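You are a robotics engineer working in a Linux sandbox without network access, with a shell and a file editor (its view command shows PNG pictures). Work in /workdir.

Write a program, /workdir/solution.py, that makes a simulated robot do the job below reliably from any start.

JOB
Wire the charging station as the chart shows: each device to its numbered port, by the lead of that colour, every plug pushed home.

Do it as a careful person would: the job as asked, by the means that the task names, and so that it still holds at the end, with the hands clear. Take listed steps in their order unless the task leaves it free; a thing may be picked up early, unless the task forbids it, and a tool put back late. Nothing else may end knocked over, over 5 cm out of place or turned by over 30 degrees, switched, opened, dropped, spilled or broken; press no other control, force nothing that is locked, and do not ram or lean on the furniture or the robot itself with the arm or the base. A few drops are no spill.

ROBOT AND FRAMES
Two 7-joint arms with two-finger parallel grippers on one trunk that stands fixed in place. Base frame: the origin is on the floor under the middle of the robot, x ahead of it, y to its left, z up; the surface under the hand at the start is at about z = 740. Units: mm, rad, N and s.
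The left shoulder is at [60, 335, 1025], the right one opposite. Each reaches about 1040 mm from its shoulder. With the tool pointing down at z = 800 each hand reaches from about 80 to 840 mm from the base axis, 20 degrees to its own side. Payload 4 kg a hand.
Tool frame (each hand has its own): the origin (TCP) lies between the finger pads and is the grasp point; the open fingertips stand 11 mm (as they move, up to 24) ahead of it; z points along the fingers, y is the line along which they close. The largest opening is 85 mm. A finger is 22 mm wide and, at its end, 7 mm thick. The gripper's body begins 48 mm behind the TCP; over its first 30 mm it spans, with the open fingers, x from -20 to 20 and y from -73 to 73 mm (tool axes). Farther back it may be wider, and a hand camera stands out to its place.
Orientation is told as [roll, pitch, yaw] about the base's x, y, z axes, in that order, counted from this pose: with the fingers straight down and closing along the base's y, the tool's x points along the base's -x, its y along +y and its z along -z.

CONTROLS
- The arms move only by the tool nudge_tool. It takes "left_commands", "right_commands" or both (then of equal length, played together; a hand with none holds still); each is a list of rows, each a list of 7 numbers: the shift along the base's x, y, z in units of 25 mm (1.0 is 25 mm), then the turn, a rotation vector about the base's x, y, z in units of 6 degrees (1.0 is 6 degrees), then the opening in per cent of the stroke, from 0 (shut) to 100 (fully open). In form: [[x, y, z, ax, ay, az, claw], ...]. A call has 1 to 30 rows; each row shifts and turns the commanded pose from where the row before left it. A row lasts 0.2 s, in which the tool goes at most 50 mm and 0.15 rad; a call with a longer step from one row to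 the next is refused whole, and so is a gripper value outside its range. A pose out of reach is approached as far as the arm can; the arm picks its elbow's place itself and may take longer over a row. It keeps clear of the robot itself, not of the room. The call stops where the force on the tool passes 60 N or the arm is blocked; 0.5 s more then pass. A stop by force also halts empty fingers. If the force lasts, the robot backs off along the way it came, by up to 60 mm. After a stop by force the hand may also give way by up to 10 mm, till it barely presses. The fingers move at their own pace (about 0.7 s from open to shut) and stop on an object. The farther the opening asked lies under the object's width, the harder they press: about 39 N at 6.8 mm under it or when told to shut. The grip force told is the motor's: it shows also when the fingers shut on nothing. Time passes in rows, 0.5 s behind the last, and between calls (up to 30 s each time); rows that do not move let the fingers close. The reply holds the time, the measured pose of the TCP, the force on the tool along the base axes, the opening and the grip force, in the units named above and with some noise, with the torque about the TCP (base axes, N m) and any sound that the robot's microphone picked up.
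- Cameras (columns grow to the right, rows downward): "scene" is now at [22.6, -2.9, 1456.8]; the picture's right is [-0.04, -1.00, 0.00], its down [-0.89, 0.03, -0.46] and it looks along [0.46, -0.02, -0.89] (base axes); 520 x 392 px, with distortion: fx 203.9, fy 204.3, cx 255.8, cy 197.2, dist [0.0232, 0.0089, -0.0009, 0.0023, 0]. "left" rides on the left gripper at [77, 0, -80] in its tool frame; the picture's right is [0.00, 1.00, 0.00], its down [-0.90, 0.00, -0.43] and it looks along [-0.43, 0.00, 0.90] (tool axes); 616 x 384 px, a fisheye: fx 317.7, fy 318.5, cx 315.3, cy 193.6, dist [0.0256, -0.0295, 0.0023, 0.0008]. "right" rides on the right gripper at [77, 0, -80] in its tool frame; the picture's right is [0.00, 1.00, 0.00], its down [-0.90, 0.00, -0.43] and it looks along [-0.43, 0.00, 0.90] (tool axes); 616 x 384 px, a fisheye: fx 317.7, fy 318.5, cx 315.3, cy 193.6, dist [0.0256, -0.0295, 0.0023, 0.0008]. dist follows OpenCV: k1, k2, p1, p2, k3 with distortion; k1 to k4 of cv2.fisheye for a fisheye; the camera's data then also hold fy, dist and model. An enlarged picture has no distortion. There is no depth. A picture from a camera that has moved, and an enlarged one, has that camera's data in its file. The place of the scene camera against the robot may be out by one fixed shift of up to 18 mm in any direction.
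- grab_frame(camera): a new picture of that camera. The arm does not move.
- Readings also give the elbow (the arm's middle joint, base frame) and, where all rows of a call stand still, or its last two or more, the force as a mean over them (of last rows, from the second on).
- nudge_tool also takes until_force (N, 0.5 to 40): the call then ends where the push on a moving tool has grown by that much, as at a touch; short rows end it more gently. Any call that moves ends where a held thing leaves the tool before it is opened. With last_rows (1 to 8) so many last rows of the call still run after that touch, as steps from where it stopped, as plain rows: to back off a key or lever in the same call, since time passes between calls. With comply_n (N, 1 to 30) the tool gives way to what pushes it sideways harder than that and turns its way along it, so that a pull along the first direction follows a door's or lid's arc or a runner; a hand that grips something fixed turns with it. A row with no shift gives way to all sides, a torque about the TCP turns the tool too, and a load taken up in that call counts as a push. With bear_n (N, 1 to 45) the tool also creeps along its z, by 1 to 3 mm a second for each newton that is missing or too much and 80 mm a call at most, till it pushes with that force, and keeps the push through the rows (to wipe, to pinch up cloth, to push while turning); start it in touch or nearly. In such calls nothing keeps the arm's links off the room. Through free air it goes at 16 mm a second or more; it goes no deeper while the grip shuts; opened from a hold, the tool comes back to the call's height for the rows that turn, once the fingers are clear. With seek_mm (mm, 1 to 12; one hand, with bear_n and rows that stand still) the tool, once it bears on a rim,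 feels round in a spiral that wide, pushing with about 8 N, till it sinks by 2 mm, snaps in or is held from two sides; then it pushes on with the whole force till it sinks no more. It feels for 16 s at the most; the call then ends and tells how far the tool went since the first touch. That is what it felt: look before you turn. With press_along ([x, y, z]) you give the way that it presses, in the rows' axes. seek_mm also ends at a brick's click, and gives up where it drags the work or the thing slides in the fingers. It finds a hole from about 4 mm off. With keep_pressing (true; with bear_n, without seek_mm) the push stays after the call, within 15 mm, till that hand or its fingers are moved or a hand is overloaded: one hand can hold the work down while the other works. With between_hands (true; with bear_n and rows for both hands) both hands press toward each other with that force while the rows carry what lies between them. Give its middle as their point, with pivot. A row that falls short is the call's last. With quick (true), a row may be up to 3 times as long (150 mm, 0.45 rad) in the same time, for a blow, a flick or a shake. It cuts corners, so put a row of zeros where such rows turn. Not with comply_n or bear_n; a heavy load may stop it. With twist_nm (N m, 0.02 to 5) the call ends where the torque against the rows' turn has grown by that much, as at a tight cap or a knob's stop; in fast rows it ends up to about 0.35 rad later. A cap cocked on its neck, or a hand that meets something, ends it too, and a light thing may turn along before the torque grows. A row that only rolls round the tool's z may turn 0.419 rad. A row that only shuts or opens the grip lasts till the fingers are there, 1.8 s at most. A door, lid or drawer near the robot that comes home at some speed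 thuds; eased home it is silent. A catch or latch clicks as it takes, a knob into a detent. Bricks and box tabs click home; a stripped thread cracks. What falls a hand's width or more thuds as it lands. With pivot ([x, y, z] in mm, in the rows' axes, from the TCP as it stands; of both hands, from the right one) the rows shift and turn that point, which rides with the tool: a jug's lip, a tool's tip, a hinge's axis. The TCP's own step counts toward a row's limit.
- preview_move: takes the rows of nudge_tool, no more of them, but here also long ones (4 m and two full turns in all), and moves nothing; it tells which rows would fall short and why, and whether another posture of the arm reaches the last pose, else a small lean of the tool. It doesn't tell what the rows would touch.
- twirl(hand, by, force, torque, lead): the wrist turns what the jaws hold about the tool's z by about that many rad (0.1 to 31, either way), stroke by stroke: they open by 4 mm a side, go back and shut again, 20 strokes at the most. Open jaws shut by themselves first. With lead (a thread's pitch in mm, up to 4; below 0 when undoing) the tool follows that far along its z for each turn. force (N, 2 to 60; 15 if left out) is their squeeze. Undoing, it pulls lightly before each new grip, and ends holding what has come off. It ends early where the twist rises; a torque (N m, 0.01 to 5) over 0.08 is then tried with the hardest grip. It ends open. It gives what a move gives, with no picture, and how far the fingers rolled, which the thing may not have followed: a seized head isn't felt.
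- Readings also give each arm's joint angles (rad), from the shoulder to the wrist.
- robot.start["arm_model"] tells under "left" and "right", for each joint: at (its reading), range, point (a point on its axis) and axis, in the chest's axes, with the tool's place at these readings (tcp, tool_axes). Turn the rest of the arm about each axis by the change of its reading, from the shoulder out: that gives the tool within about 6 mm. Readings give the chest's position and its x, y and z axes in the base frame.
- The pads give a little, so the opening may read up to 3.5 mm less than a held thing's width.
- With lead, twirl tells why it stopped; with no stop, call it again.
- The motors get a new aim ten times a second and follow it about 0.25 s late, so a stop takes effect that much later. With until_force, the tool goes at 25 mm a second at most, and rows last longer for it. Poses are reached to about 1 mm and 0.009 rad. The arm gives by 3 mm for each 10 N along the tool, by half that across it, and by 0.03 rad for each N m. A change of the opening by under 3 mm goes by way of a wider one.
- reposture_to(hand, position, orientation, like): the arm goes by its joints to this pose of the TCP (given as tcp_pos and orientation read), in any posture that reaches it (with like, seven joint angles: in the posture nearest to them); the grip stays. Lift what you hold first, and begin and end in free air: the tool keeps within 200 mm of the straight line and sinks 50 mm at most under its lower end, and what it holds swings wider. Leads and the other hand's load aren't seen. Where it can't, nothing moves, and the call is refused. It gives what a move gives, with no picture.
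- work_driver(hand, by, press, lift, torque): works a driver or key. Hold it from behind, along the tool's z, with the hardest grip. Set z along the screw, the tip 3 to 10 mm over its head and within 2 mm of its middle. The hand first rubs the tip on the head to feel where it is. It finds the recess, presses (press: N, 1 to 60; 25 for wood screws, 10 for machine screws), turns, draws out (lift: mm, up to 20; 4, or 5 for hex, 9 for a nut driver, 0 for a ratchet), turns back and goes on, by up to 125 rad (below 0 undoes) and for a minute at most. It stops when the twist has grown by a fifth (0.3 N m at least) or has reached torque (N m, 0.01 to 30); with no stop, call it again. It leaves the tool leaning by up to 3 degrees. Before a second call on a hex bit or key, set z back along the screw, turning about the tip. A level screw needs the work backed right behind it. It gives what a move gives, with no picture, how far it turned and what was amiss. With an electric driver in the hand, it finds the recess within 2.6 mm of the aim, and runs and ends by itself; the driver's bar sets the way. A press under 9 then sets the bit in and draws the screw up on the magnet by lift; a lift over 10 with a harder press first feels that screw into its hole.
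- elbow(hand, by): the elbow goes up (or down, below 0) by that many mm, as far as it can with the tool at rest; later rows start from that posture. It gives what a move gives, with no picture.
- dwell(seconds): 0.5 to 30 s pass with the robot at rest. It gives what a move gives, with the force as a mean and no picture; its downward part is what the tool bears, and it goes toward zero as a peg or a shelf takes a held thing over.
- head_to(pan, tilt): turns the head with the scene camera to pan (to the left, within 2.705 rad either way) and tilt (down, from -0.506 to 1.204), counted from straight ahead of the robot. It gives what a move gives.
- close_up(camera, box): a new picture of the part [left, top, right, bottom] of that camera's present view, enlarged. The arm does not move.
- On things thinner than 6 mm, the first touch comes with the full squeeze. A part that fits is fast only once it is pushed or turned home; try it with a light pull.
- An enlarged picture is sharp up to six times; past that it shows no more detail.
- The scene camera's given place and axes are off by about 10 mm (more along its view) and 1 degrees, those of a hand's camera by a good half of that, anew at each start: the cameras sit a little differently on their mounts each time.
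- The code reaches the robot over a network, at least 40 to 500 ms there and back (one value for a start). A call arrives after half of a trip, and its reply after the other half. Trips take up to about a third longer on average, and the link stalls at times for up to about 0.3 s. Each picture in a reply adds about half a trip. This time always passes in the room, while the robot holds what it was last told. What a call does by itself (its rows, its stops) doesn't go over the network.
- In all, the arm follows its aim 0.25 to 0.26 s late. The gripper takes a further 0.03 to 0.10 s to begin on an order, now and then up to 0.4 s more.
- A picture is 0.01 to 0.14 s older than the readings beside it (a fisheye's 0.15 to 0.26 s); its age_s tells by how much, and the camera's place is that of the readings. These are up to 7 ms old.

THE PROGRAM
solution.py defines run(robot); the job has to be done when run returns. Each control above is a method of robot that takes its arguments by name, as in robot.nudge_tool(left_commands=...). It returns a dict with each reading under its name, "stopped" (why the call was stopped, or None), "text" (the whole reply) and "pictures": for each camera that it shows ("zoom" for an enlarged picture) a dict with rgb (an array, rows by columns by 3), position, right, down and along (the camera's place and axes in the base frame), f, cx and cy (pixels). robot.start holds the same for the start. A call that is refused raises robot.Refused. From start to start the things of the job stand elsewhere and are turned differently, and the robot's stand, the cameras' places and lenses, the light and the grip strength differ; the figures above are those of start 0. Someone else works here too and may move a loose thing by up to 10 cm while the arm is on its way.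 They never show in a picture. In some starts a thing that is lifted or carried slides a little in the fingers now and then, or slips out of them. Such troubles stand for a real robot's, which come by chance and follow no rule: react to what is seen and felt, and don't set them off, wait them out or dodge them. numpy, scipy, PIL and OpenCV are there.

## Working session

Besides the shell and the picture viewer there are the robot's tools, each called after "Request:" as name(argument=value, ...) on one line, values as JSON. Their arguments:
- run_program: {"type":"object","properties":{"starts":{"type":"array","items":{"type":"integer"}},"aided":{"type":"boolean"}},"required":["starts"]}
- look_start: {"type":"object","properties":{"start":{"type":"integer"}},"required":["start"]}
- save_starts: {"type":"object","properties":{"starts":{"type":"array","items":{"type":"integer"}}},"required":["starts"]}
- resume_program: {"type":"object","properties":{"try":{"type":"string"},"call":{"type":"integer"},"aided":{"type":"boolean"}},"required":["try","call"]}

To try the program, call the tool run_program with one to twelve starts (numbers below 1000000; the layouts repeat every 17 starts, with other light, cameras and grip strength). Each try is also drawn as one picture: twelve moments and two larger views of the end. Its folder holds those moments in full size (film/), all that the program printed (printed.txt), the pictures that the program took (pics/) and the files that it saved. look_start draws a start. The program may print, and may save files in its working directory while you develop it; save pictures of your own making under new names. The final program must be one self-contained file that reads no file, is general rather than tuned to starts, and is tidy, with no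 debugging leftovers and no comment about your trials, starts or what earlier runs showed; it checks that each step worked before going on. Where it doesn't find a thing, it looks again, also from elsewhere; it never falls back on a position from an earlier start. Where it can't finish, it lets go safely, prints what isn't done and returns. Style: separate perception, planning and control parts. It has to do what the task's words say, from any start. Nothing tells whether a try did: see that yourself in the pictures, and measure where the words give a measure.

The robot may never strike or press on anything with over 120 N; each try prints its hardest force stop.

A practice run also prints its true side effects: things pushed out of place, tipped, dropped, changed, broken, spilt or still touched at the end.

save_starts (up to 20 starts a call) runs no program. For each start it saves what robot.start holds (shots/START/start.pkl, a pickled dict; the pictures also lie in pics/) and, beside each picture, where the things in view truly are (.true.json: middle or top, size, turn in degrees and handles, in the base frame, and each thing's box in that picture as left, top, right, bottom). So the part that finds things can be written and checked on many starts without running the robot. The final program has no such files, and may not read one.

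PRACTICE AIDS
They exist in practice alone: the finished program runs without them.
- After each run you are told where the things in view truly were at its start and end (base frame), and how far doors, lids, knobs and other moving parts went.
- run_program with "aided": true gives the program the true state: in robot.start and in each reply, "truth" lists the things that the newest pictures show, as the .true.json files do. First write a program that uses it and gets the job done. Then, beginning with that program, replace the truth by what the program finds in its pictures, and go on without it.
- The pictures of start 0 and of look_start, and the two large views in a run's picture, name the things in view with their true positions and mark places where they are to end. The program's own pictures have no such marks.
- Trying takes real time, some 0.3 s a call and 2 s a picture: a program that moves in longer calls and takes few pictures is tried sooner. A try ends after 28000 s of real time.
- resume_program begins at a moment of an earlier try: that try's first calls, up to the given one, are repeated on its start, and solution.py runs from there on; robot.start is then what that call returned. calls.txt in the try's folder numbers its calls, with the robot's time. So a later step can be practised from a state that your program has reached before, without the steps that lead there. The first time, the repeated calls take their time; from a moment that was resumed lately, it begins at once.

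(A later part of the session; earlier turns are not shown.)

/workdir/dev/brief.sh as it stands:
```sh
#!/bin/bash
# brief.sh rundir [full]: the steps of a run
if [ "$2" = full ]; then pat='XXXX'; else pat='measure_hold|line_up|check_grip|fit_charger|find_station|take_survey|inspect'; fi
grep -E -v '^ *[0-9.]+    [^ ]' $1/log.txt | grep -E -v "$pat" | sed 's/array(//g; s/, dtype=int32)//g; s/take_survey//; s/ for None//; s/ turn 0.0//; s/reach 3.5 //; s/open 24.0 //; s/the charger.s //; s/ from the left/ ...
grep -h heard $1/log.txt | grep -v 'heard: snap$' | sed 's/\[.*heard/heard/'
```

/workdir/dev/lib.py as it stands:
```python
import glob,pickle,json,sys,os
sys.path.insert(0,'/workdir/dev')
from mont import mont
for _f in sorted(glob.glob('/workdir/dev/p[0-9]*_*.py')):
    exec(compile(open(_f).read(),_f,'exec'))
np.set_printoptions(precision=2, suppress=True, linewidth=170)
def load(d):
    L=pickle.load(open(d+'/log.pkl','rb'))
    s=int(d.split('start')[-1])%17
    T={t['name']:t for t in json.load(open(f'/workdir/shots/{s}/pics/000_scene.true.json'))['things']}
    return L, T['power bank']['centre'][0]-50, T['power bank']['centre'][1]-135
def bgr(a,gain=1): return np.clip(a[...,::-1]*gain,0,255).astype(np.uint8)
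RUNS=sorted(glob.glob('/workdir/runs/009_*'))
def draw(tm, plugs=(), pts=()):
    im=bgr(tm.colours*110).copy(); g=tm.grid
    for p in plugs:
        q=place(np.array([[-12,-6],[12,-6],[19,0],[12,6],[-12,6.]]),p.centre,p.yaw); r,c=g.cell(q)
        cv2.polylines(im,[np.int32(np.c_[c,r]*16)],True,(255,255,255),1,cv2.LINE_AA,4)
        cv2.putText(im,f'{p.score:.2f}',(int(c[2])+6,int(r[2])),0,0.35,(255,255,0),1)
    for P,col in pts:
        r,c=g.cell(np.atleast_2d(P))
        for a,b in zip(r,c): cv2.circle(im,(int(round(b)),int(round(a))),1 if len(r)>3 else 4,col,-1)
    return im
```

Request:
run_program(starts=[17,18,20,21,23,25,26,27,28,29,30,31], aided=true)

```text
start 17: the program ran to its end; ended at 1039 s after 592 calls; force stops 0; side effects: none; picture: runs/018_start17/film.png
truly, at the start (base frame, mm): red lead middle [265.0, -112.0, 745.0]; red plug middle [348.0, -22.0, 744.0], turned -57.0 degrees; red plug middle [380.0, -76.0, 745.0], turned -58.0 degrees; blue lead middle [308.0, -244.0, 742.0]; blue plug middle [427.0, -261.0, 744.0], turned -112.0 degrees; blue plug middle [406.0, -313.0, 744.0], turned -112.0 degrees; yellow lead middle [325.0, 72.0, 742.0]; yellow plug middle [445.0, 73.0, 744.0], turned -103.0 degrees; yellow plug middle [433.0, 18.0, 744.0], turned -103.0 degrees; green lead middle [298.0, -110.0, 742.0]; green plug middle [417.0, -126.0, 744.0], turned -112.0 degrees; green plug middle [395.0, -179.0, 744.0], turned -109.0 degrees; pocket router middle [539.0, -295.0, 768.0], turned -90.0 degrees; travel speaker middle [533.0, -195.0, 775.0], turned -90.0 degrees; power bank middle [540.0, 75.0, 768.0], turned -90.0 degrees; loan phone middle [562.0, 175.0, 768.0], turned -90.0 degrees
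truly, at the end (base frame, mm): red lead middle [374.0, 66.0, 754.0]; red plug middle [478.0, 175.0, 768.0], turned -90.0 degrees; red plug middle [478.0, -42.0, 768.0], turned -90.0 degrees; blue lead middle [363.0, 34.0, 756.0]; blue plug middle [478.0, 76.0, 768.0], turned -90.0 degrees; blue plug middle [478.0, -6.0, 768.0], turned -90.0 degrees; yellow lead middle [363.0, -158.0, 754.0]; yellow plug middle [478.0, -114.0, 768.0], turned -90.0 degrees; yellow plug middle [478.0, -195.0, 768.0], turned -90.0 degrees; green lead middle [374.0, -186.0, 753.0]; green plug middle [478.0, -78.0, 768.0], turned -90.0 degrees; green plug middle [478.0, -295.0, 767.0], turned -90.0 degrees; scrap tray middle [285.0, -530.0, 755.0], turned -90.0 degrees; wide rocker middle [332.0, 532.0, 744.0], turned -94.0 degrees; switch module middle [246.0, 554.0, 752.0], turned -86.0 degrees; switch module middle [246.0, 501.0, 752.0], turned -93.0 degrees
All eight plugs are home.

start 18: the program ran to its end; ended at 1069 s after 495 calls; force stops 0; side effects: none; picture: runs/018_start18/film.png
truly, at the start (base frame, mm): red lead middle [312.0, -17.0, 742.0]; red plug middle [411.0, 45.0, 744.0], turned -73.0 degrees; red plug middle [436.0, -5.0, 744.0], turned -75.0 degrees; blue lead middle [373.0, -288.0, 742.0]; blue plug middle [482.0, -238.0, 744.0], turned -79.0 degrees; blue plug middle [493.0, -293.0, 744.0], turned -79.0 degrees; yellow lead middle [379.0, 158.0, 742.0]; yellow plug middle [488.0, 207.0, 744.0], turned -79.0 degrees; yellow plug middle [499.0, 152.0, 744.0], turned -79.0 degrees; green lead middle [300.0, -34.0, 745.0]; green plug middle [431.0, -49.0, 744.0], turned -100.0 degrees; green plug middle [383.0, -102.0, 744.0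], turned -105.0 degrees; travel speaker middle [583.0, -145.0, 775.0], turned -90.0 degrees; pocket router middle [589.0, -245.0, 768.0], turned -90.0 degrees; power bank middle [590.0, 125.0, 768.0], turned -90.0 degrees; loan phone middle [612.0, 225.0, 768.0], turned -90.0 degrees
truly, at the end (base frame, mm): red lead middle [424.0, 117.0, 754.0]; red plug middle [528.0, 225.0, 768.0], turned -90.0 degrees; red plug middle [528.0, 8.0, 768.0], turned -90.0 degrees; blue lead middle [413.0, 88.0, 755.0]; blue plug middle [528.0, 125.0, 768.0], turned -90.0 degrees; blue plug middle [528.0, 44.0, 768.0], turned -90.0 degrees; yellow lead middle [413.0, -104.0, 754.0]; yellow plug middle [528.0, -64.0, 768.0], turned -90.0 degrees; yellow plug middle [528.0, -144.0, 768.0], turned -90.0 degrees; green lead middle [424.0, -135.0, 753.0]; green plug middle [528.0, -28.0, 768.0], turned -90.0 degrees; green plug middle [528.0, -244.0, 768.0], turned -90.0 degrees; switch module middle [296.0, 551.0, 752.0], turned -93.0 degrees; switch module middle [296.0, 604.0, 752.0], turned -86.0 degrees; scrap tray middle [335.0, -480.0, 755.0], turned -90.0 degrees; earpiece speaker middle [350.0, -610.0, 749.0], turned -90.0 degrees
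All eight plugs are home.

start 20: the program ran to its end; ended at 1164 s after 548 calls; force stops 0; side effects: none; picture: runs/018_start20/film.png
truly, at the start (base frame, mm): red lead middle [360.0, -22.0, 742.0]; red plug middle [477.0, 4.0, 744.0], turned -91.0 degrees; red plug middle [476.0, -52.0, 744.0], turned -91.0 degrees; blue lead middle [323.0, -348.0, 742.0]; blue plug middle [419.0, -276.0, 744.0], turned -67.0 degrees; blue plug middle [441.0, -328.0, 744.0], turned -67.0 degrees; yellow lead middle [375.0, 75.0, 742.0]; yellow plug middle [479.0, 134.0, 744.0], turned -74.0 degrees; yellow plug middle [495.0, 80.0, 744.0], turned -74.0 degrees; green lead middle [353.0, -191.0, 742.0]; green plug middle [445.0, -115.0, 744.0], turned -64.0 degrees; green plug middle [469.0, -165.0, 744.0], turned -64.0 degrees; power bank middle [590.0, 25.0, 768.0], turned -90.0 degrees; loan phone middle [612.0, 125.0, 768.0], turned -90.0 degrees; television cord middle [912.0, 30.0, 960.0]; television plug middle [938.0, 100.0, 970.0], turned -90.0 degrees
truly, at the end (base frame, mm): red lead middle [423.0, 16.0, 754.0]; red plug middle [528.0, 124.0, 768.0], turned -90.0 degrees; red plug middle [528.0, -92.0, 768.0], turned -90.0 degrees; blue lead middle [413.0, -11.0, 754.0]; blue plug middle [528.0, 24.0, 768.0], turned -90.0 degrees; blue plug middle [528.0, -55.0, 768.0], turned -90.0 degrees; yellow lead middle [413.0, -208.0, 755.0]; yellow plug middle [528.0, -164.0, 768.0], turned -90.0 degrees; yellow plug middle [528.0, -245.0, 768.0], turned -90.0 degrees; green lead middle [424.0, -235.0, 754.0]; green plug middle [528.0, -128.0, 768.0], turned -90.0 degrees; green plug middle [528.0, -345.0, 768.0], turned -90.0 degrees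; switch module middle [296.0, 557.0, 752.0], turned -92.0 degrees; switch module middle [296.0, 504.0, 752.0], turned -86.0 degrees; scrap tray middle [335.0, -580.0, 755.0], turned -90.0 degrees; switch module middle [296.0, 610.0, 752.0], turned -85.0 degrees
All eight plugs are home.

start 21: the program ran to its end; ended at 1118 s after 548 calls; force stops 0; side effects: none; picture: runs/018_start21/film.png
truly, at the start (base frame, mm): red lead middle [354.0, 105.0, 744.0]; red plug middle [473.0, 70.0, 745.0], turned -120.0 degrees; red plug middle [436.0, 21.0, 744.0], turned -117.0 degrees; blue lead middle [363.0, -182.0, 742.0]; blue plug middle [483.0, -187.0, 744.0], turned -106.0 degrees; blue plug middle [468.0, -240.0, 744.0], turned -106.0 degrees; yellow lead middle [360.0, 102.0, 744.0]; yellow plug middle [454.0, 175.0, 744.0], turned -69.0 degrees; yellow plug middle [481.0, 122.0, 744.0], turned -66.0 degrees; green lead middle [375.0, -27.0, 742.0]; green plug middle [490.0, -61.0, 744.0], turned -120.0 degrees; green plug middle [462.0, -110.0, 744.0], turned -120.0 degrees; pocket router middle [589.0, -245.0, 768.0], turned -90.0 degrees; travel speaker middle [583.0, -145.0, 775.0], turned -90.0 degrees; power bank middle [590.0, 125.0, 768.0], turned -90.0 degrees; loan phone middle [612.0, 225.0, 768.0], turned -90.0 degrees
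truly, at the end (base frame, mm): red lead middle [431.0, 107.0, 757.0]; red plug middle [528.0, 225.0, 768.0], turned 90.0 degrees; red plug middle [528.0, 8.0, 768.0], turned 90.0 degrees; blue lead middle [247.0, -262.0, 741.0]; blue plug middle [347.0, -206.0, 744.0], turned -75.0 degrees; blue plug middle [372.0, -255.0, 744.0], turned -78.0 degrees; yellow lead middle [403.0, 54.0, 754.0]; yellow plug middle [416.0, 3.0, 756.0], turned -161.0 degrees; yellow plug middle [447.0, -60.0, 746.0], turned -123.0 degrees; green lead middle [425.0, -132.0, 751.0]; green plug middle [528.0, -27.0, 768.0], turned -90.0 degrees; green plug middle [528.0, -244.0, 768.0], turned -90.0 degrees; switch module middle [296.0, 551.0, 752.0], turned -93.0 degrees; scrap tray middle [335.0, -480.0, 755.0], turned -90.0 degrees; switch module middle [296.0, 604.0, 752.0], turned -86.0 degrees; earpiece speaker middle [350.0, -610.0, 749.0], turned -90.0 degrees
Not done: the blue plug is not home in the charger's port 1; the blue plug is not home in device 2 from the left; the yellow plug is not home in the charger's port 4; the yellow plug is not home in device 3 from the left.

start 23: the program ran to its end; ended at 943 s after 557 calls; force stops 0; side effects: none; picture: runs/018_start23/film.png
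truly, at the start (base frame, mm): red lead middle [286.0, 31.0, 742.0]; red plug middle [390.0, 91.0, 744.0], turned -74.0 degrees; red plug middle [406.0, 37.0, 744.0], turned -74.0 degrees; blue lead middle [332.0, -299.0, 742.0]; blue plug middle [413.0, -211.0, 744.0], turned -56.0 degrees; blue plug middle [444.0, -257.0, 744.0], turned -56.0 degrees; yellow lead middle [327.0, 147.0, 742.0]; yellow plug middle [425.0, 216.0, 744.0], turned -68.0 degrees; yellow plug middle [446.0, 164.0, 744.0], turned -68.0 degrees; green lead middle [319.0, -172.0, 742.0]; green plug middle [424.0, -114.0, 744.0], turned -75.0 degrees; green plug middle [439.0, -168.0, 744.0], turned -75.0 degrees; pocket router middle [539.0, -245.0, 768.0], turned -90.0 degrees; travel speaker middle [533.0, -145.0, 775.0], turned -90.0 degrees; power bank middle [540.0, 125.0, 768.0], turned -90.0 degrees; loan phone middle [562.0, 225.0, 768.0], turned -90.0 degrees
truly, at the end (base frame, mm): red lead middle [374.0, 116.0, 754.0]; red plug middle [478.0, 226.0, 768.0], turned -90.0 degrees; red plug middle [478.0, 8.0, 768.0], turned -90.0 degrees; blue lead middle [363.0, 88.0, 755.0]; blue plug middle [478.0, 125.0, 768.0], turned -90.0 degrees; blue plug middle [478.0, 44.0, 768.0], turned -90.0 degrees; yellow lead middle [363.0, -104.0, 755.0]; yellow plug middle [478.0, -64.0, 768.0], turned -90.0 degrees; yellow plug middle [478.0, -145.0, 768.0], turned -90.0 degrees; green lead middle [374.0, -136.0, 754.0]; green plug middle [478.0, -28.0, 768.0], turned -90.0 degrees; green plug middle [478.0, -245.0, 768.0], turned -90.0 degrees; earpiece speaker middle [300.0, -610.0, 749.0], turned -90.0 degrees; scrap tray middle [285.0, -480.0, 755.0], turned -90.0 degrees; wide rocker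 middle [332.0, 518.0, 744.0], turned -93.0 degrees; wide rocker middle [332.0, 582.0, 744.0], turned -94.0 degrees
All eight plugs are home.

start 25: the program ran to its end; ended at 959 s after 522 calls; force stops 0; side effects: none; picture: runs/018_start25/film.png
truly, at the start (base frame, mm): red lead middle [431.0, 30.0, 742.0]; red plug middle [510.0, 120.0, 744.0], turned -55.0 degrees; red plug middle [542.0, 75.0, 744.0], turned -55.0 degrees; blue lead middle [351.0, -201.0, 742.0]; blue plug middle [469.0, -182.0, 744.0], turned -94.0 degrees; blue plug middle [465.0, -238.0, 744.0], turned -94.0 degrees; yellow lead middle [378.0, 241.0, 742.0]; yellow plug middle [497.0, 227.0, 744.0], turned -110.0 degrees; yellow plug middle [478.0, 175.0, 744.0], turned -110.0 degrees; green lead middle [424.0, -116.0, 742.0]; green plug middle [541.0, -89.0, 744.0], turned -91.0 degrees; green plug middle [540.0, -145.0, 744.0], turned -91.0 degrees; pocket router middle [639.0, -245.0, 768.0], turned -90.0 degrees; travel speaker middle [633.0, -145.0, 775.0], turned -90.0 degrees; power bank middle [640.0, 125.0, 768.0], turned -90.0 degrees; loan phone middle [662.0, 225.0, 768.0], turned -90.0 degrees
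truly, at the end (base frame, mm): red lead middle [474.0, 116.0, 754.0]; red plug middle [578.0, 225.0, 768.0], turned -90.0 degrees; red plug middle [578.0, 8.0, 768.0], turned -90.0 degrees; blue lead middle [463.0, 88.0, 755.0]; blue plug middle [578.0, 125.0, 768.0], turned -90.0 degrees; blue plug middle [578.0, 44.0, 768.0], turned -90.0 degrees; yellow lead middle [463.0, -108.0, 754.0]; yellow plug middle [578.0, -63.0, 768.0], turned -90.0 degrees; yellow plug middle [578.0, -145.0, 768.0], turned -90.0 degrees; green lead middle [474.0, -136.0, 753.0]; green plug middle [578.0, -27.0, 768.0], turned -90.0 degrees; green plug middle [578.0, -245.0, 768.0], turned -90.0 degrees; switch module middle [346.0, 551.0, 752.0], turned -93.0 degrees; switch module middle [346.0, 604.0, 752.0], turned -86.0 degrees; scrap tray middle [385.0, -480.0, 755.0], turned -90.0 degrees; earpiece speaker middle [400.0, -610.0, 749.0], turned -90.0 degrees
All eight plugs are home.

start 26: the program ran to its end; ended at 1152 s after 631 calls; force stops 0; side effects: none; picture: runs/018_start26/film.png
truly, at the start (base frame, mm): red lead middle [352.0, 45.0, 743.0]; red plug middle [448.0, 118.0, 744.0], turned -65.0 degrees; red plug middle [470.0, 65.0, 744.0], turned -66.0 degrees; blue lead middle [316.0, -141.0, 742.0]; blue plug middle [434.0, -162.0, 744.0], turned -114.0 degrees; blue plug middle [412.0, -213.0, 744.0], turned -114.0 degrees; yellow lead middle [386.0, 234.0, 742.0]; yellow plug middle [502.0, 267.0, 744.0], turned -87.0 degrees; yellow plug middle [504.0, 211.0, 744.0], turned -87.0 degrees; green lead middle [333.0, 33.0, 744.0]; green plug middle [451.0, 13.0, 745.0], turned -113.0 degrees; green plug middle [428.0, -39.0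, 744.0], turned -113.0 degrees; pocket router middle [589.0, -245.0, 768.0], turned -90.0 degrees; power bank middle [590.0, 125.0, 768.0], turned -90.0 degrees; travel speaker middle [583.0, -145.0, 775.0], turned -90.0 degrees; loan phone middle [612.0, 225.0, 768.0], turned -90.0 degrees
truly, at the end (base frame, mm): red lead middle [425.0, 113.0, 758.0]; red plug middle [528.0, 226.0, 768.0], turned -90.0 degrees; red plug middle [528.0, 8.0, 768.0], turned -91.0 degrees; blue lead middle [412.0, 83.0, 756.0]; blue plug middle [528.0, 126.0, 768.0], turned -90.0 degrees; blue plug middle [528.0, 44.0, 768.0], turned -90.0 degrees; yellow lead middle [413.0, -107.0, 755.0]; yellow plug middle [528.0, -63.0, 768.0], turned -90.0 degrees; yellow plug middle [528.0, -145.0, 768.0], turned -90.0 degrees; green lead middle [424.0, -136.0, 753.0]; green plug middle [528.0, -27.0, 768.0], turned -90.0 degrees; green plug middle [528.0, -244.0, 768.0], turned -90.0 degrees; switch module middle [296.0, 551.0, 752.0], turned -93.0 degrees; switch module middle [296.0, 604.0, 752.0], turned -86.0 degrees; wide rocker middle [382.0, 518.0, 744.0], turned -93.0 degrees; scrap tray middle [335.0, -480.0, 755.0], turned -90.0 degrees
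All eight plugs are home.

start 27: the program ran to its end; ended at 1096 s after 549 calls; force stops 0; side effects: none; picture: runs/018_start27/film.png
truly, at the start (base frame, mm): red lead middle [363.0, 62.0, 743.0]; red plug middle [471.0, 12.0, 744.0], turned -127.0 degrees; red plug middle [439.0, -31.0, 744.0], turned -128.0 degrees; blue lead middle [281.0, -210.0, 742.0]; blue plug middle [395.0, -247.0, 744.0], turned -122.0 degrees; blue plug middle [366.0, -295.0, 744.0], turned -122.0 degrees; yellow lead middle [366.0, 111.0, 743.0]; yellow plug middle [482.0, 116.0, 744.0], turned -97.0 degrees; yellow plug middle [481.0, 79.0, 744.0], turned -99.0 degrees; green lead middle [376.0, -99.0, 742.0]; green plug middle [491.0, -65.0, 744.0], turned -87.0 degrees; green plug middle [493.0, -121.0, 744.0], turned -87.0 degrees; travel speaker middle [583.0, -245.0, 775.0], turned -90.0 degrees; pocket router middle [589.0, -345.0, 768.0], turned -90.0 degrees; power bank middle [590.0, 25.0, 768.0], turned -90.0 degrees; loan phone middle [612.0, 125.0, 768.0], turned -90.0 degrees
truly, at the end (base frame, mm): red lead middle [424.0, 6.0, 755.0]; red plug middle [528.0, 125.0, 768.0], turned -90.0 degrees; red plug middle [528.0, -92.0, 768.0], turned -90.0 degrees; blue lead middle [412.0, -15.0, 756.0]; blue plug middle [528.0, 25.0, 768.0], turned -90.0 degrees; blue plug middle [528.0, -56.0, 768.0], turned -90.0 degrees; yellow lead middle [342.0, -153.0, 748.0]; yellow plug middle [282.0, -52.0, 745.0], turned 11.0 degrees; yellow plug middle [390.0, -38.0, 747.0], turned 133.0 degrees; green lead middle [424.0, -232.0, 753.0]; green plug middle [528.0, -128.0, 768.0], turned -90.0 degrees; green plug middle [528.0, -344.0, 768.0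], turned -90.0 degrees; switch module middle [296.0, 557.0, 752.0], turned -92.0 degrees; switch module middle [296.0, 504.0, 752.0], turned -86.0 degrees; scrap tray middle [335.0, -580.0, 755.0], turned -90.0 degrees; switch module middle [296.0, 610.0, 752.0], turned -85.0 degrees
Not done: the yellow plug is not home in the charger's port 4; the yellow plug is not home in device 3 from the left.

start 28: the program ran to its end; ended at 887 s after 502 calls; force stops 0; side effects: none; picture: runs/018_start28/film.png
truly, at the start (base frame, mm): red lead middle [372.0, 58.0, 742.0]; red plug middle [486.0, 95.0, 744.0], turned -86.0 degrees; red plug middle [491.0, 39.0, 744.0], turned -86.0 degrees; blue lead middle [380.0, -169.0, 742.0]; blue plug middle [495.0, -134.0, 744.0], turned -86.0 degrees; blue plug middle [498.0, -190.0, 744.0], turned -86.0 degrees; yellow lead middle [375.0, 290.0, 742.0]; yellow plug middle [487.0, 246.0, 744.0], turned -125.0 degrees; yellow plug middle [455.0, 201.0, 744.0], turned -125.0 degrees; green lead middle [416.0, -54.0, 742.0]; green plug middle [531.0, -24.0, 744.0], turned -89.0 degrees; green plug middle [532.0, -80.0, 744.0], turned -89.0 degrees; travel speaker middle [633.0, -95.0, 775.0], turned -90.0 degrees; pocket router middle [639.0, -195.0, 768.0], turned -90.0 degrees; power bank middle [640.0, 175.0, 768.0], turned -90.0 degrees; loan phone middle [662.0, 275.0, 768.0], turned -90.0 degrees
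truly, at the end (base frame, mm): red lead middle [473.0, 166.0, 753.0]; red plug middle [578.0, 274.0, 768.0], turned -90.0 degrees; red plug middle [578.0, 58.0, 768.0], turned -90.0 degrees; blue lead middle [463.0, 137.0, 754.0]; blue plug middle [578.0, 174.0, 768.0], turned -90.0 degrees; blue plug middle [578.0, 94.0, 768.0], turned -90.0 degrees; yellow lead middle [463.0, -59.0, 755.0]; yellow plug middle [578.0, -13.0, 768.0], turned -90.0 degrees; yellow plug middle [578.0, -94.0, 768.0], turned -90.0 degrees; green lead middle [475.0, -84.0, 755.0]; green plug middle [578.0, 22.0, 768.0], turned -90.0 degrees; green plug middle [578.0, -195.0, 768.0], turned -90.0 degrees; switch module middle [346.0, 601.0, 752.0], turned -93.0 degrees; earpiece speaker middle [400.0, -560.0, 749.0], turned -90.0 degrees; cover frame middle [380.0, 460.0, 747.0], turned -92.0 degrees; switch module middle [346.0, 654.0, 752.0], turned -86.0 degrees
All eight plugs are home.

start 29: the program ran to its end; ended at 1028 s after 577 calls; force stops 0; side effects: none; picture: runs/018_start29/film.png
truly, at the start (base frame, mm): red lead middle [358.0, 114.0, 743.0]; red plug middle [476.0, 117.0, 744.0], turned -101.0 degrees; red plug middle [468.0, 63.0, 744.0], turned -102.0 degrees; blue lead middle [302.0, -154.0, 742.0]; blue plug middle [422.0, -165.0, 744.0], turned -109.0 degrees; blue plug middle [404.0, -218.0, 744.0], turned -109.0 degrees; yellow lead middle [342.0, 188.0, 743.0]; yellow plug middle [449.0, 246.0, 744.0], turned -74.0 degrees; yellow plug middle [460.0, 193.0, 744.0], turned -78.0 degrees; green lead middle [385.0, -3.0, 742.0]; green plug middle [502.0, 22.0, 744.0], turned -91.0 degrees; green plug middle [501.0, -34.0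, 744.0], turned -91.0 degrees; pocket router middle [589.0, -245.0, 768.0], turned -90.0 degrees; travel speaker middle [583.0, -145.0, 775.0], turned -90.0 degrees; loan phone middle [612.0, 225.0, 768.0], turned -90.0 degrees; power bank middle [590.0, 125.0, 768.0], turned -90.0 degrees
truly, at the end (base frame, mm): red lead middle [423.0, 113.0, 752.0]; red plug middle [528.0, 224.0, 768.0], turned -90.0 degrees; red plug middle [528.0, 8.0, 768.0], turned -90.0 degrees; blue lead middle [372.0, 1.0, 748.0]; blue plug middle [458.0, 101.0, 745.0], turned -71.0 degrees; blue plug middle [475.0, 29.0, 755.0], turned -70.0 degrees; yellow lead middle [380.0, 39.0, 751.0]; yellow plug middle [348.0, 150.0, 745.0], turned -13.0 degrees; yellow plug middle [447.0, 78.0, 750.0], turned -101.0 degrees; green lead middle [424.0, -137.0, 754.0]; green plug middle [528.0, -28.0, 768.0], turned -89.0 degrees; green plug middle [528.0, -244.0, 768.0], turned -90.0 degrees; switch module middle [296.0, 551.0, 752.0], turned -93.0 degrees; switch module middle [296.0, 604.0, 752.0], turned -86.0 degrees; scrap tray middle [335.0, -480.0, 755.0], turned -90.0 degrees; earpiece speaker middle [350.0, -610.0, 749.0], turned -90.0 degrees
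Not done: the blue plug is not home in the charger's port 1; the blue plug is not home in device 2 from the left; the yellow plug is not home in the charger's port 4; the yellow plug is not home in device 3 from the left.

start 30: the program ran to its end; ended at 980 s after 534 calls; force stops 0; side effects: none; picture: runs/018_start30/film.png
truly, at the start (base frame, mm): red lead middle [333.0, -125.0, 743.0]; red plug middle [418.0, -39.0, 744.0], turned -57.0 degrees; red plug middle [445.0, -86.0, 744.0], turned -60.0 degrees; blue lead middle [316.0, -313.0, 742.0]; blue plug middle [436.0, -318.0, 744.0], turned -106.0 degrees; blue plug middle [420.0, -372.0, 744.0], turned -106.0 degrees; yellow lead middle [302.0, -20.0, 742.0]; yellow plug middle [382.0, 70.0, 744.0], turned -55.0 degrees; yellow plug middle [414.0, 24.0, 744.0], turned -55.0 degrees; green lead middle [315.0, -180.0, 743.0]; green plug middle [436.0, -198.0, 744.0], turned -109.0 degrees; green plug middle [411.0, -247.0, 744.0], turned -112.0 degrees; power bank middle [540.0, 25.0, 768.0], turned -90.0 degrees; loan phone middle [562.0, 125.0, 768.0], turned -90.0 degrees; television cord middle [862.0, 30.0, 960.0]; television plug middle [888.0, 100.0, 970.0], turned -90.0 degrees
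truly, at the end (base frame, mm): red lead middle [373.0, 16.0, 753.0]; red plug middle [478.0, 124.0, 768.0], turned -90.0 degrees; red plug middle [478.0, -92.0, 768.0], turned -90.0 degrees; blue lead middle [363.0, -12.0, 755.0]; blue plug middle [478.0, 25.0, 768.0], turned -90.0 degrees; blue plug middle [478.0, -56.0, 768.0], turned -90.0 degrees; yellow lead middle [363.0, -210.0, 755.0]; yellow plug middle [478.0, -164.0, 768.0], turned -90.0 degrees; yellow plug middle [478.0, -245.0, 768.0], turned -90.0 degrees; green lead middle [374.0, -237.0, 754.0]; green plug middle [478.0, -128.0, 768.0], turned -90.0 degrees; green plug middle [478.0, -346.0, 768.0], turned -90.0 degrees; switch module middle [246.0, 557.0, 752.0], turned -92.0 degrees; scrap tray middle [285.0, -580.0, 755.0], turned -90.0 degrees; switch module middle [246.0, 504.0, 752.0], turned -86.0 degrees; wide rocker middle [332.0, 482.0, 744.0], turned -94.0 degrees
All eight plugs are home.

start 31: the program ran to its end; ended at 923 s after 506 calls; force stops 0; side effects: none; picture: runs/018_start31/film.png
truly, at the start (base frame, mm): red lead middle [413.0, -76.0, 742.0]; red plug middle [514.0, -11.0, 744.0], turned -71.0 degrees; red plug middle [532.0, -64.0, 744.0], turned -71.0 degrees; blue lead middle [438.0, -239.0, 743.0]; blue plug middle [553.0, -272.0, 744.0], turned -119.0 degrees; blue plug middle [525.0, -322.0, 744.0], turned -119.0 degrees; yellow lead middle [380.0, 77.0, 742.0]; yellow plug middle [500.0, 83.0, 744.0], turned -101.0 degrees; yellow plug middle [489.0, 28.0, 744.0], turned -101.0 degrees; green lead middle [414.0, -260.0, 744.0]; green plug middle [503.0, -178.0, 745.0], turned -62.0 degrees; green plug middle [528.0, -228.0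, 745.0], turned -60.0 degrees; power bank middle [640.0, 25.0, 768.0], turned -90.0 degrees; loan phone middle [662.0, 125.0, 768.0], turned -90.0 degrees; pocket router middle [639.0, -345.0, 768.0], turned -90.0 degrees; travel speaker middle [633.0, -245.0, 775.0], turned -90.0 degrees
truly, at the end (base frame, mm): red lead middle [473.0, 16.0, 754.0]; red plug middle [578.0, 125.0, 768.0], turned -90.0 degrees; red plug middle [578.0, -91.0, 768.0], turned -90.0 degrees; blue lead middle [466.0, -316.0, 761.0]; blue plug middle [467.0, -284.0, 749.0], turned -40.0 degrees; blue plug middle [475.0, -334.0, 747.0], turned -122.0 degrees; yellow lead middle [486.0, -259.0, 758.0]; yellow plug middle [578.0, -164.0, 768.0], turned -89.0 degrees; yellow plug middle [578.0, -246.0, 767.0], turned -87.0 degrees; green lead middle [487.0, -263.0, 760.0]; green plug middle [577.0, -130.0, 768.0], turned -81.0 degrees; green plug middle [578.0, -345.0, 768.0], turned -89.0 degrees; switch module middle [346.0, 557.0, 752.0], turned -92.0 degrees; switch module middle [346.0, 504.0, 752.0], turned -86.0 degrees; switch module middle [346.0, 610.0, 752.0], turned -85.0 degrees; scrap tray middle [385.0, -580.0, 755.0], turned -90.0 degrees
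Not done: the blue plug is not home in the charger's port 1; the blue plug is not home in device 2 from the left.
```

```bash
cd /workdir; for s in 21 27; do echo == $s; dev/brief.sh runs/018_start$s | grep -v depth; done
```

```text
== 21
  75.7 left yellow [-88 183] -> ([-101, 261], 0.4) for red
 111.9 left yellow [-61 130] -> ([-253, 80], -0.34) for red
 153.1 left red [-279   69] reach 116.0 open 14.0 -> ([-241, 128], -1.24)
 191.5 left red [-174   68] open 18.0 -> device 1
 244.4 left yellow [-168  170] reach 35.0 open 14.0 -> ([-258, 93], -0.4) for red
 286.2 left yellow [-65  79] -> ([-101, 269], 0.25) for red
 327.7 left red [-101  136] -> port 2
 380.8 right blue [ -75 -229] -> ([-77, -269], -0.4) for green
 414.0 right blue [ -59 -175] -> ([-221, -182], -0.14) for green
 452.5 right blue [-207 -175] -> ([-197, -200], 0.35) for green
 485.1 right green [-52 -49] -> port 3
 531.4 right green [ -79 -100] -> device 4
 580.3 right yellow [-253   30] -> ([-173, -38], -0.4)
 617.9 left yellow [-165  147] reach 155.0 open 14.0 -> ([-225, 183], -0.54)
 654.7 left yellow [-184  157] reach 131.0 open 14.0 -> ([-243, 194], -0.56)
 691.7 right yellow [-189   35] -> ([-77, -86], -0.4)
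 709.2 PRINT Trying again: the fingers did not close on the yellow lead alone.
 718.0 right yellow [-190   35] -> ([-77, -86], -0.4)
 735.5 PRINT Trying again: the fingers did not close on the yellow lead alone.
 744.5 left yellow [-118  191] -> ([-157, 80], -0.4)
 789.2 left yellow [-92 148] -> ([-69, 80], -0.4)
 825.7 left yellow [-197   61] reach 35.0 open 14.0 -> ([-186, -18], -0.4)
 868.3 left yellow [-67 170] -> ([-141, 9], -0.4)
 908.7 right yellow [-158  -13] -> device 3
 959.5 left yellow [-106   48] reach 55.0 open 14.0 -> ([-198, -6], -0.33)
1001.7 left yellow [-53 168] reach 47.0 open 14.0 -> ([-213, 50], -0.4) for red
1007.6 PRINT Trying again: there is no room for the fingers at the yellow lead.
1014.1 left red [-257  294] -> device 1
1067.2 left yellow [-49 173] -> ([-141, -6], -0.4)
1117.9 PRINT Not done: the blue plug is not home in port 1; the blue plug is not home in device 2; the yellow plug is not home in the charger's port 4; the yellow plug is
 989.0    #488 l heard: pop
1001.7    #494 l heard: pop
== 27
  70.3 left yellow [-60 226] -> ([-77, 301], 0.34) for red
 106.9 left yellow [-60 188] -> ([-149, 238], 0.17) for red
 144.5 right green [-52  45] -> ([-173, 31], 0.2) for red
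 182.8 right green [-132   54] -> ([-205, 38], 0.4) for red
 220.4 right green [-85   1] -> ([-101, -16], 0.26) for red
 254.7 right red [-103   80] -> port 2
 303.1 left red [-53 128] reach 35.0 open 14.0 -> ([-99, 134], 0.24)
 344.9 left red [-59 145] -> device 1
 392.5 left red [-98 238] -> device 1
 437.1 right blue [-177 -183] -> ([-197, -197], -0.4) for green
 468.1 right blue [-156 -133] -> ([-245, -133], -0.4) for green
 502.8 right green [-99 -16] -> ([-109, -197], -0.4)
 541.2 right green [-156   63] open 18.0 -> port 3
 589.8 right green [-104 -191] -> device 4
 634.6 right blue [-241 -130] -> ([-165, 38], 0.4)
 673.6 right blue [-219 -175] -> ([-125, 0], 0.12)
 713.4 left blue [-156   47] -> device 2
 762.9 right blue [-113    4] reach 35.0 open 14.0 -> ([-154, 21], -0.4)
 798.1 right blue [-121    0] -> port 1
 845.5 left yellow [-121  228] -> ([-157, -14], -0.4)
 887.7 left yellow [-164  223] -> ([-93, 71], 0.02)
 927.0 right yellow [-208   73] reach 123.0 open 14.0 -> ([-255, 22], 0.52)
 964.2 right yellow [-216   77] reach 83.0 open 14.0 -> ([-263, 25], 0.53)
1001.8 right yellow [-167   77] -> device 3
1008.4 PRINT Trying again: there is no room for the fingers at the yellow lead.
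1015.6 right yellow [-226   54] reach 67.0 open 14.0 -> ([-265, -3], 0.68)
1052.0 right yellow [-186    4] reach 131.0 open 14.0 -> ([-180, -65], 1.65)
1096.4 PRINT Not done: the yellow plug is not home in port 4; the yellow plug is not home in device 3.
```

```bash
cd /workdir; python3 dev/v_sv.py runs/018_start21 0 560 0.7 3
```

```text
(no output)
```

View /workdir/tmp/a.png

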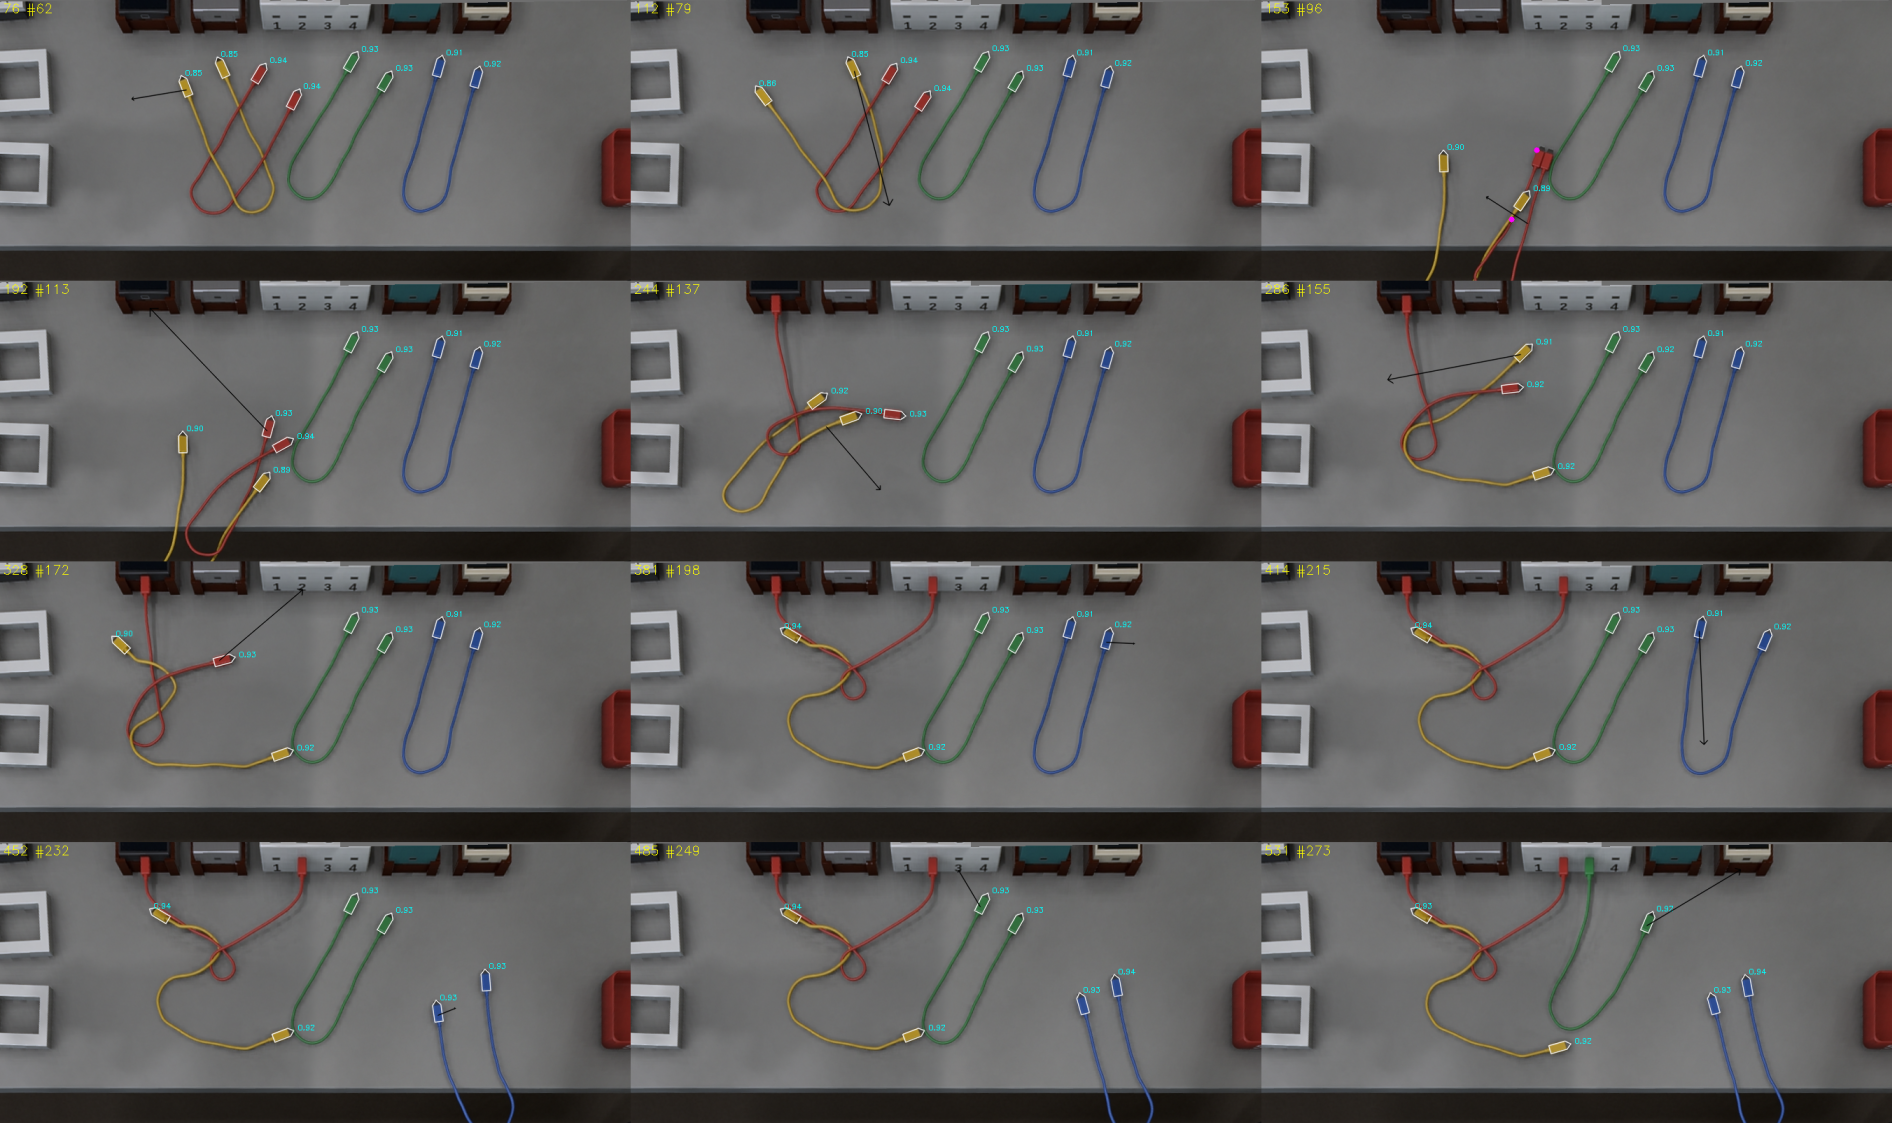

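```bash
cd /workdir; for s in 29 31; do echo == $s; dev/brief.sh runs/018_start$s | grep -v depth; done; python3 dev/v_sv.py runs/018_start29 0 600 0.7 3; cp tmp/a.png tmp/b.png;  python3 dev/v_sv.py runs/018_start31 0 600 0.7 3
```

```text
== 29
  83.5 left yellow [-82 202] -> ([-197, 198], 0.27) for red
 116.6 left green [-40  32] -> ([-165, 23], 0.12) for red
 152.1 left green [-144   38] -> ([-165, 22], 0.4) for red
 184.3 left green [-146   37] -> ([-165, 22], 0.4) for red
 216.8 left green [-147   36] -> ([-165, 22], 0.4) for red
 249.0 left red [-113   78] -> port 2
 294.1 left red [-81 153] -> device 1
 337.1 right blue [-137 -207] -> ([-149, -237], -0.4) for green
 366.2 right blue [-120 -154] -> ([-237, -150], -0.26) for green
 400.6 right blue [-217 -129] -> ([-237, -143], 0.03) for green
 431.7 right green [-96 -24] -> ([-93, -181], -0.4)
 468.2 right green [-136   39] -> port 3
 516.8 right green [ -89 -179] -> device 4
 558.3 right blue [-237 -140] -> ([-149, 22], 0.4)
 595.8 right blue [-194 -200] -> ([-149, -24], 0.18)
 633.1 left blue [-151   21] -> device 2
 679.5 right blue [-119  -34] reach 35.0 open 14.0 -> ([-138, 13], -0.4)
 715.4 left blue [-106   -3] -> port 1
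 758.7 left yellow [-171  194] reach 56.0 open 14.0 -> ([-199, 39], -0.28)
 796.8 left yellow [-209   42] reach 151.0 open 14.0 -> ([-216, -27], 1.46)
 831.7 right yellow [-125   90] -> ([-109, -102], -0.4)
 848.2 PRINT Trying again: the fingers did not close on the yellow lead alone.
 857.8 right yellow [-134   23] reach 167.0 open 14.0 -> ([-115, -43], 1.84)
 899.5 right yellow [-161   26] reach 99.0 open 14.0 -> ([-130, -36], 2.02)
 940.2 left yellow [-211   91] -> ([-213, 157], 0.4) for blue
 973.7 left yellow [-201  143] open 18.0 -> ([-205, 181], 0.4) for blue
 988.1 PRINT Trying again: the fingers did not close on the yellow lead alone.
 996.1 left yellow [-203  142] open 18.0 -> ([-205, 181], 0.4) for blue
1027.9 PRINT Not done: the blue plug is not home in port 1; the blue plug is not home in device 2; the yellow plug is not home in the charger's port 4; the yellow plug is
 933.2    #527 r heard: pop
 940.2    #528 r heard: pop
== 31
  70.6 left yellow [-93 193] -> ([-125, 253], 0.24) for red
 104.1 left yellow [-103  139] -> ([-197, 198], 0.25) for red
 138.6 right red [-60  45] -> port 2
 181.2 left red [-76 100] -> device 1
 226.9 right blue [ -66 -210] -> ([-69, -269], -0.4) for green
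 257.9 right green [-89 -73] -> port 3
 300.9 right blue [ -96 -228] -> ([-101, -261], -0.4) for green
 330.2 right green [ -84 -138] reach 67.0 open 14.0 -> ([-153, -150], 0.16)
 361.6 right blue [-107 -239] -> ([-109, -261], -0.4) for green
 390.4 right blue [ -47 -146] reach 56.0 open 14.0 -> ([-237, -193], -0.4) for green
 427.0 right blue [-109 -241] -> ([-109, -277], -0.4) for green
 456.5 right green [ -26 -197] -> device 4
 497.3 right yellow [-197  198] -> ([-157, -30], -0.4)
 538.1 right yellow [-167  229] -> ([-125, 9], -0.4)
 579.0 right yellow [-153  -31] -> device 3
 624.2 right yellow [-91   8] -> port 4
 668.4 right blue [-180 -261] -> ([-125, 6], 0.4)
 711.2 right blue [-134 -230] -> ([-69, -87], -0.13)
 745.9 right blue [-136 -131] reach 63.0 open 14.0 -> ([-201, -157], 0.38)
 751.0 PRINT Trying again: the blue cable is not where it was seen.
 756.6 right blue [-117  -77] reach 215.0 open 14.0 -> ([-78, -135], 2.16)
 795.7 right blue [-144 -158] -> ([-69, 70], 0.4)
 800.8 PRINT Trying again: there is no room for the fingers at the blue lead.
 807.4 right blue [-144 -158] open 18.0 -> ([-69, 70], 0.4)
 812.5 PRINT Trying again: there is no room for the fingers at the blue lead.
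 819.0 right blue [ -96 -137] reach 179.0 open 14.0 -> ([-63, -198], 2.37)
 858.0 right blue [ -98 -158] reach 167.0 open 14.0 -> ([-68, -221], 2.32)
 896.2 right blue [-120 -176] -> ([-181, 46], 0.4)
 900.9 PRINT Trying again: there is no room for the fingers at the blue lead.
 906.9 right blue [ -85 -266] reach 87.0 open 14.0 -> ([-76, -336], 2.01)
 914.6 PRINT Trying again: the blue cable is not where it was seen.
 923.2 PRINT Not done: the blue plug is not home in port 1; the blue plug is not home in device 2.
```

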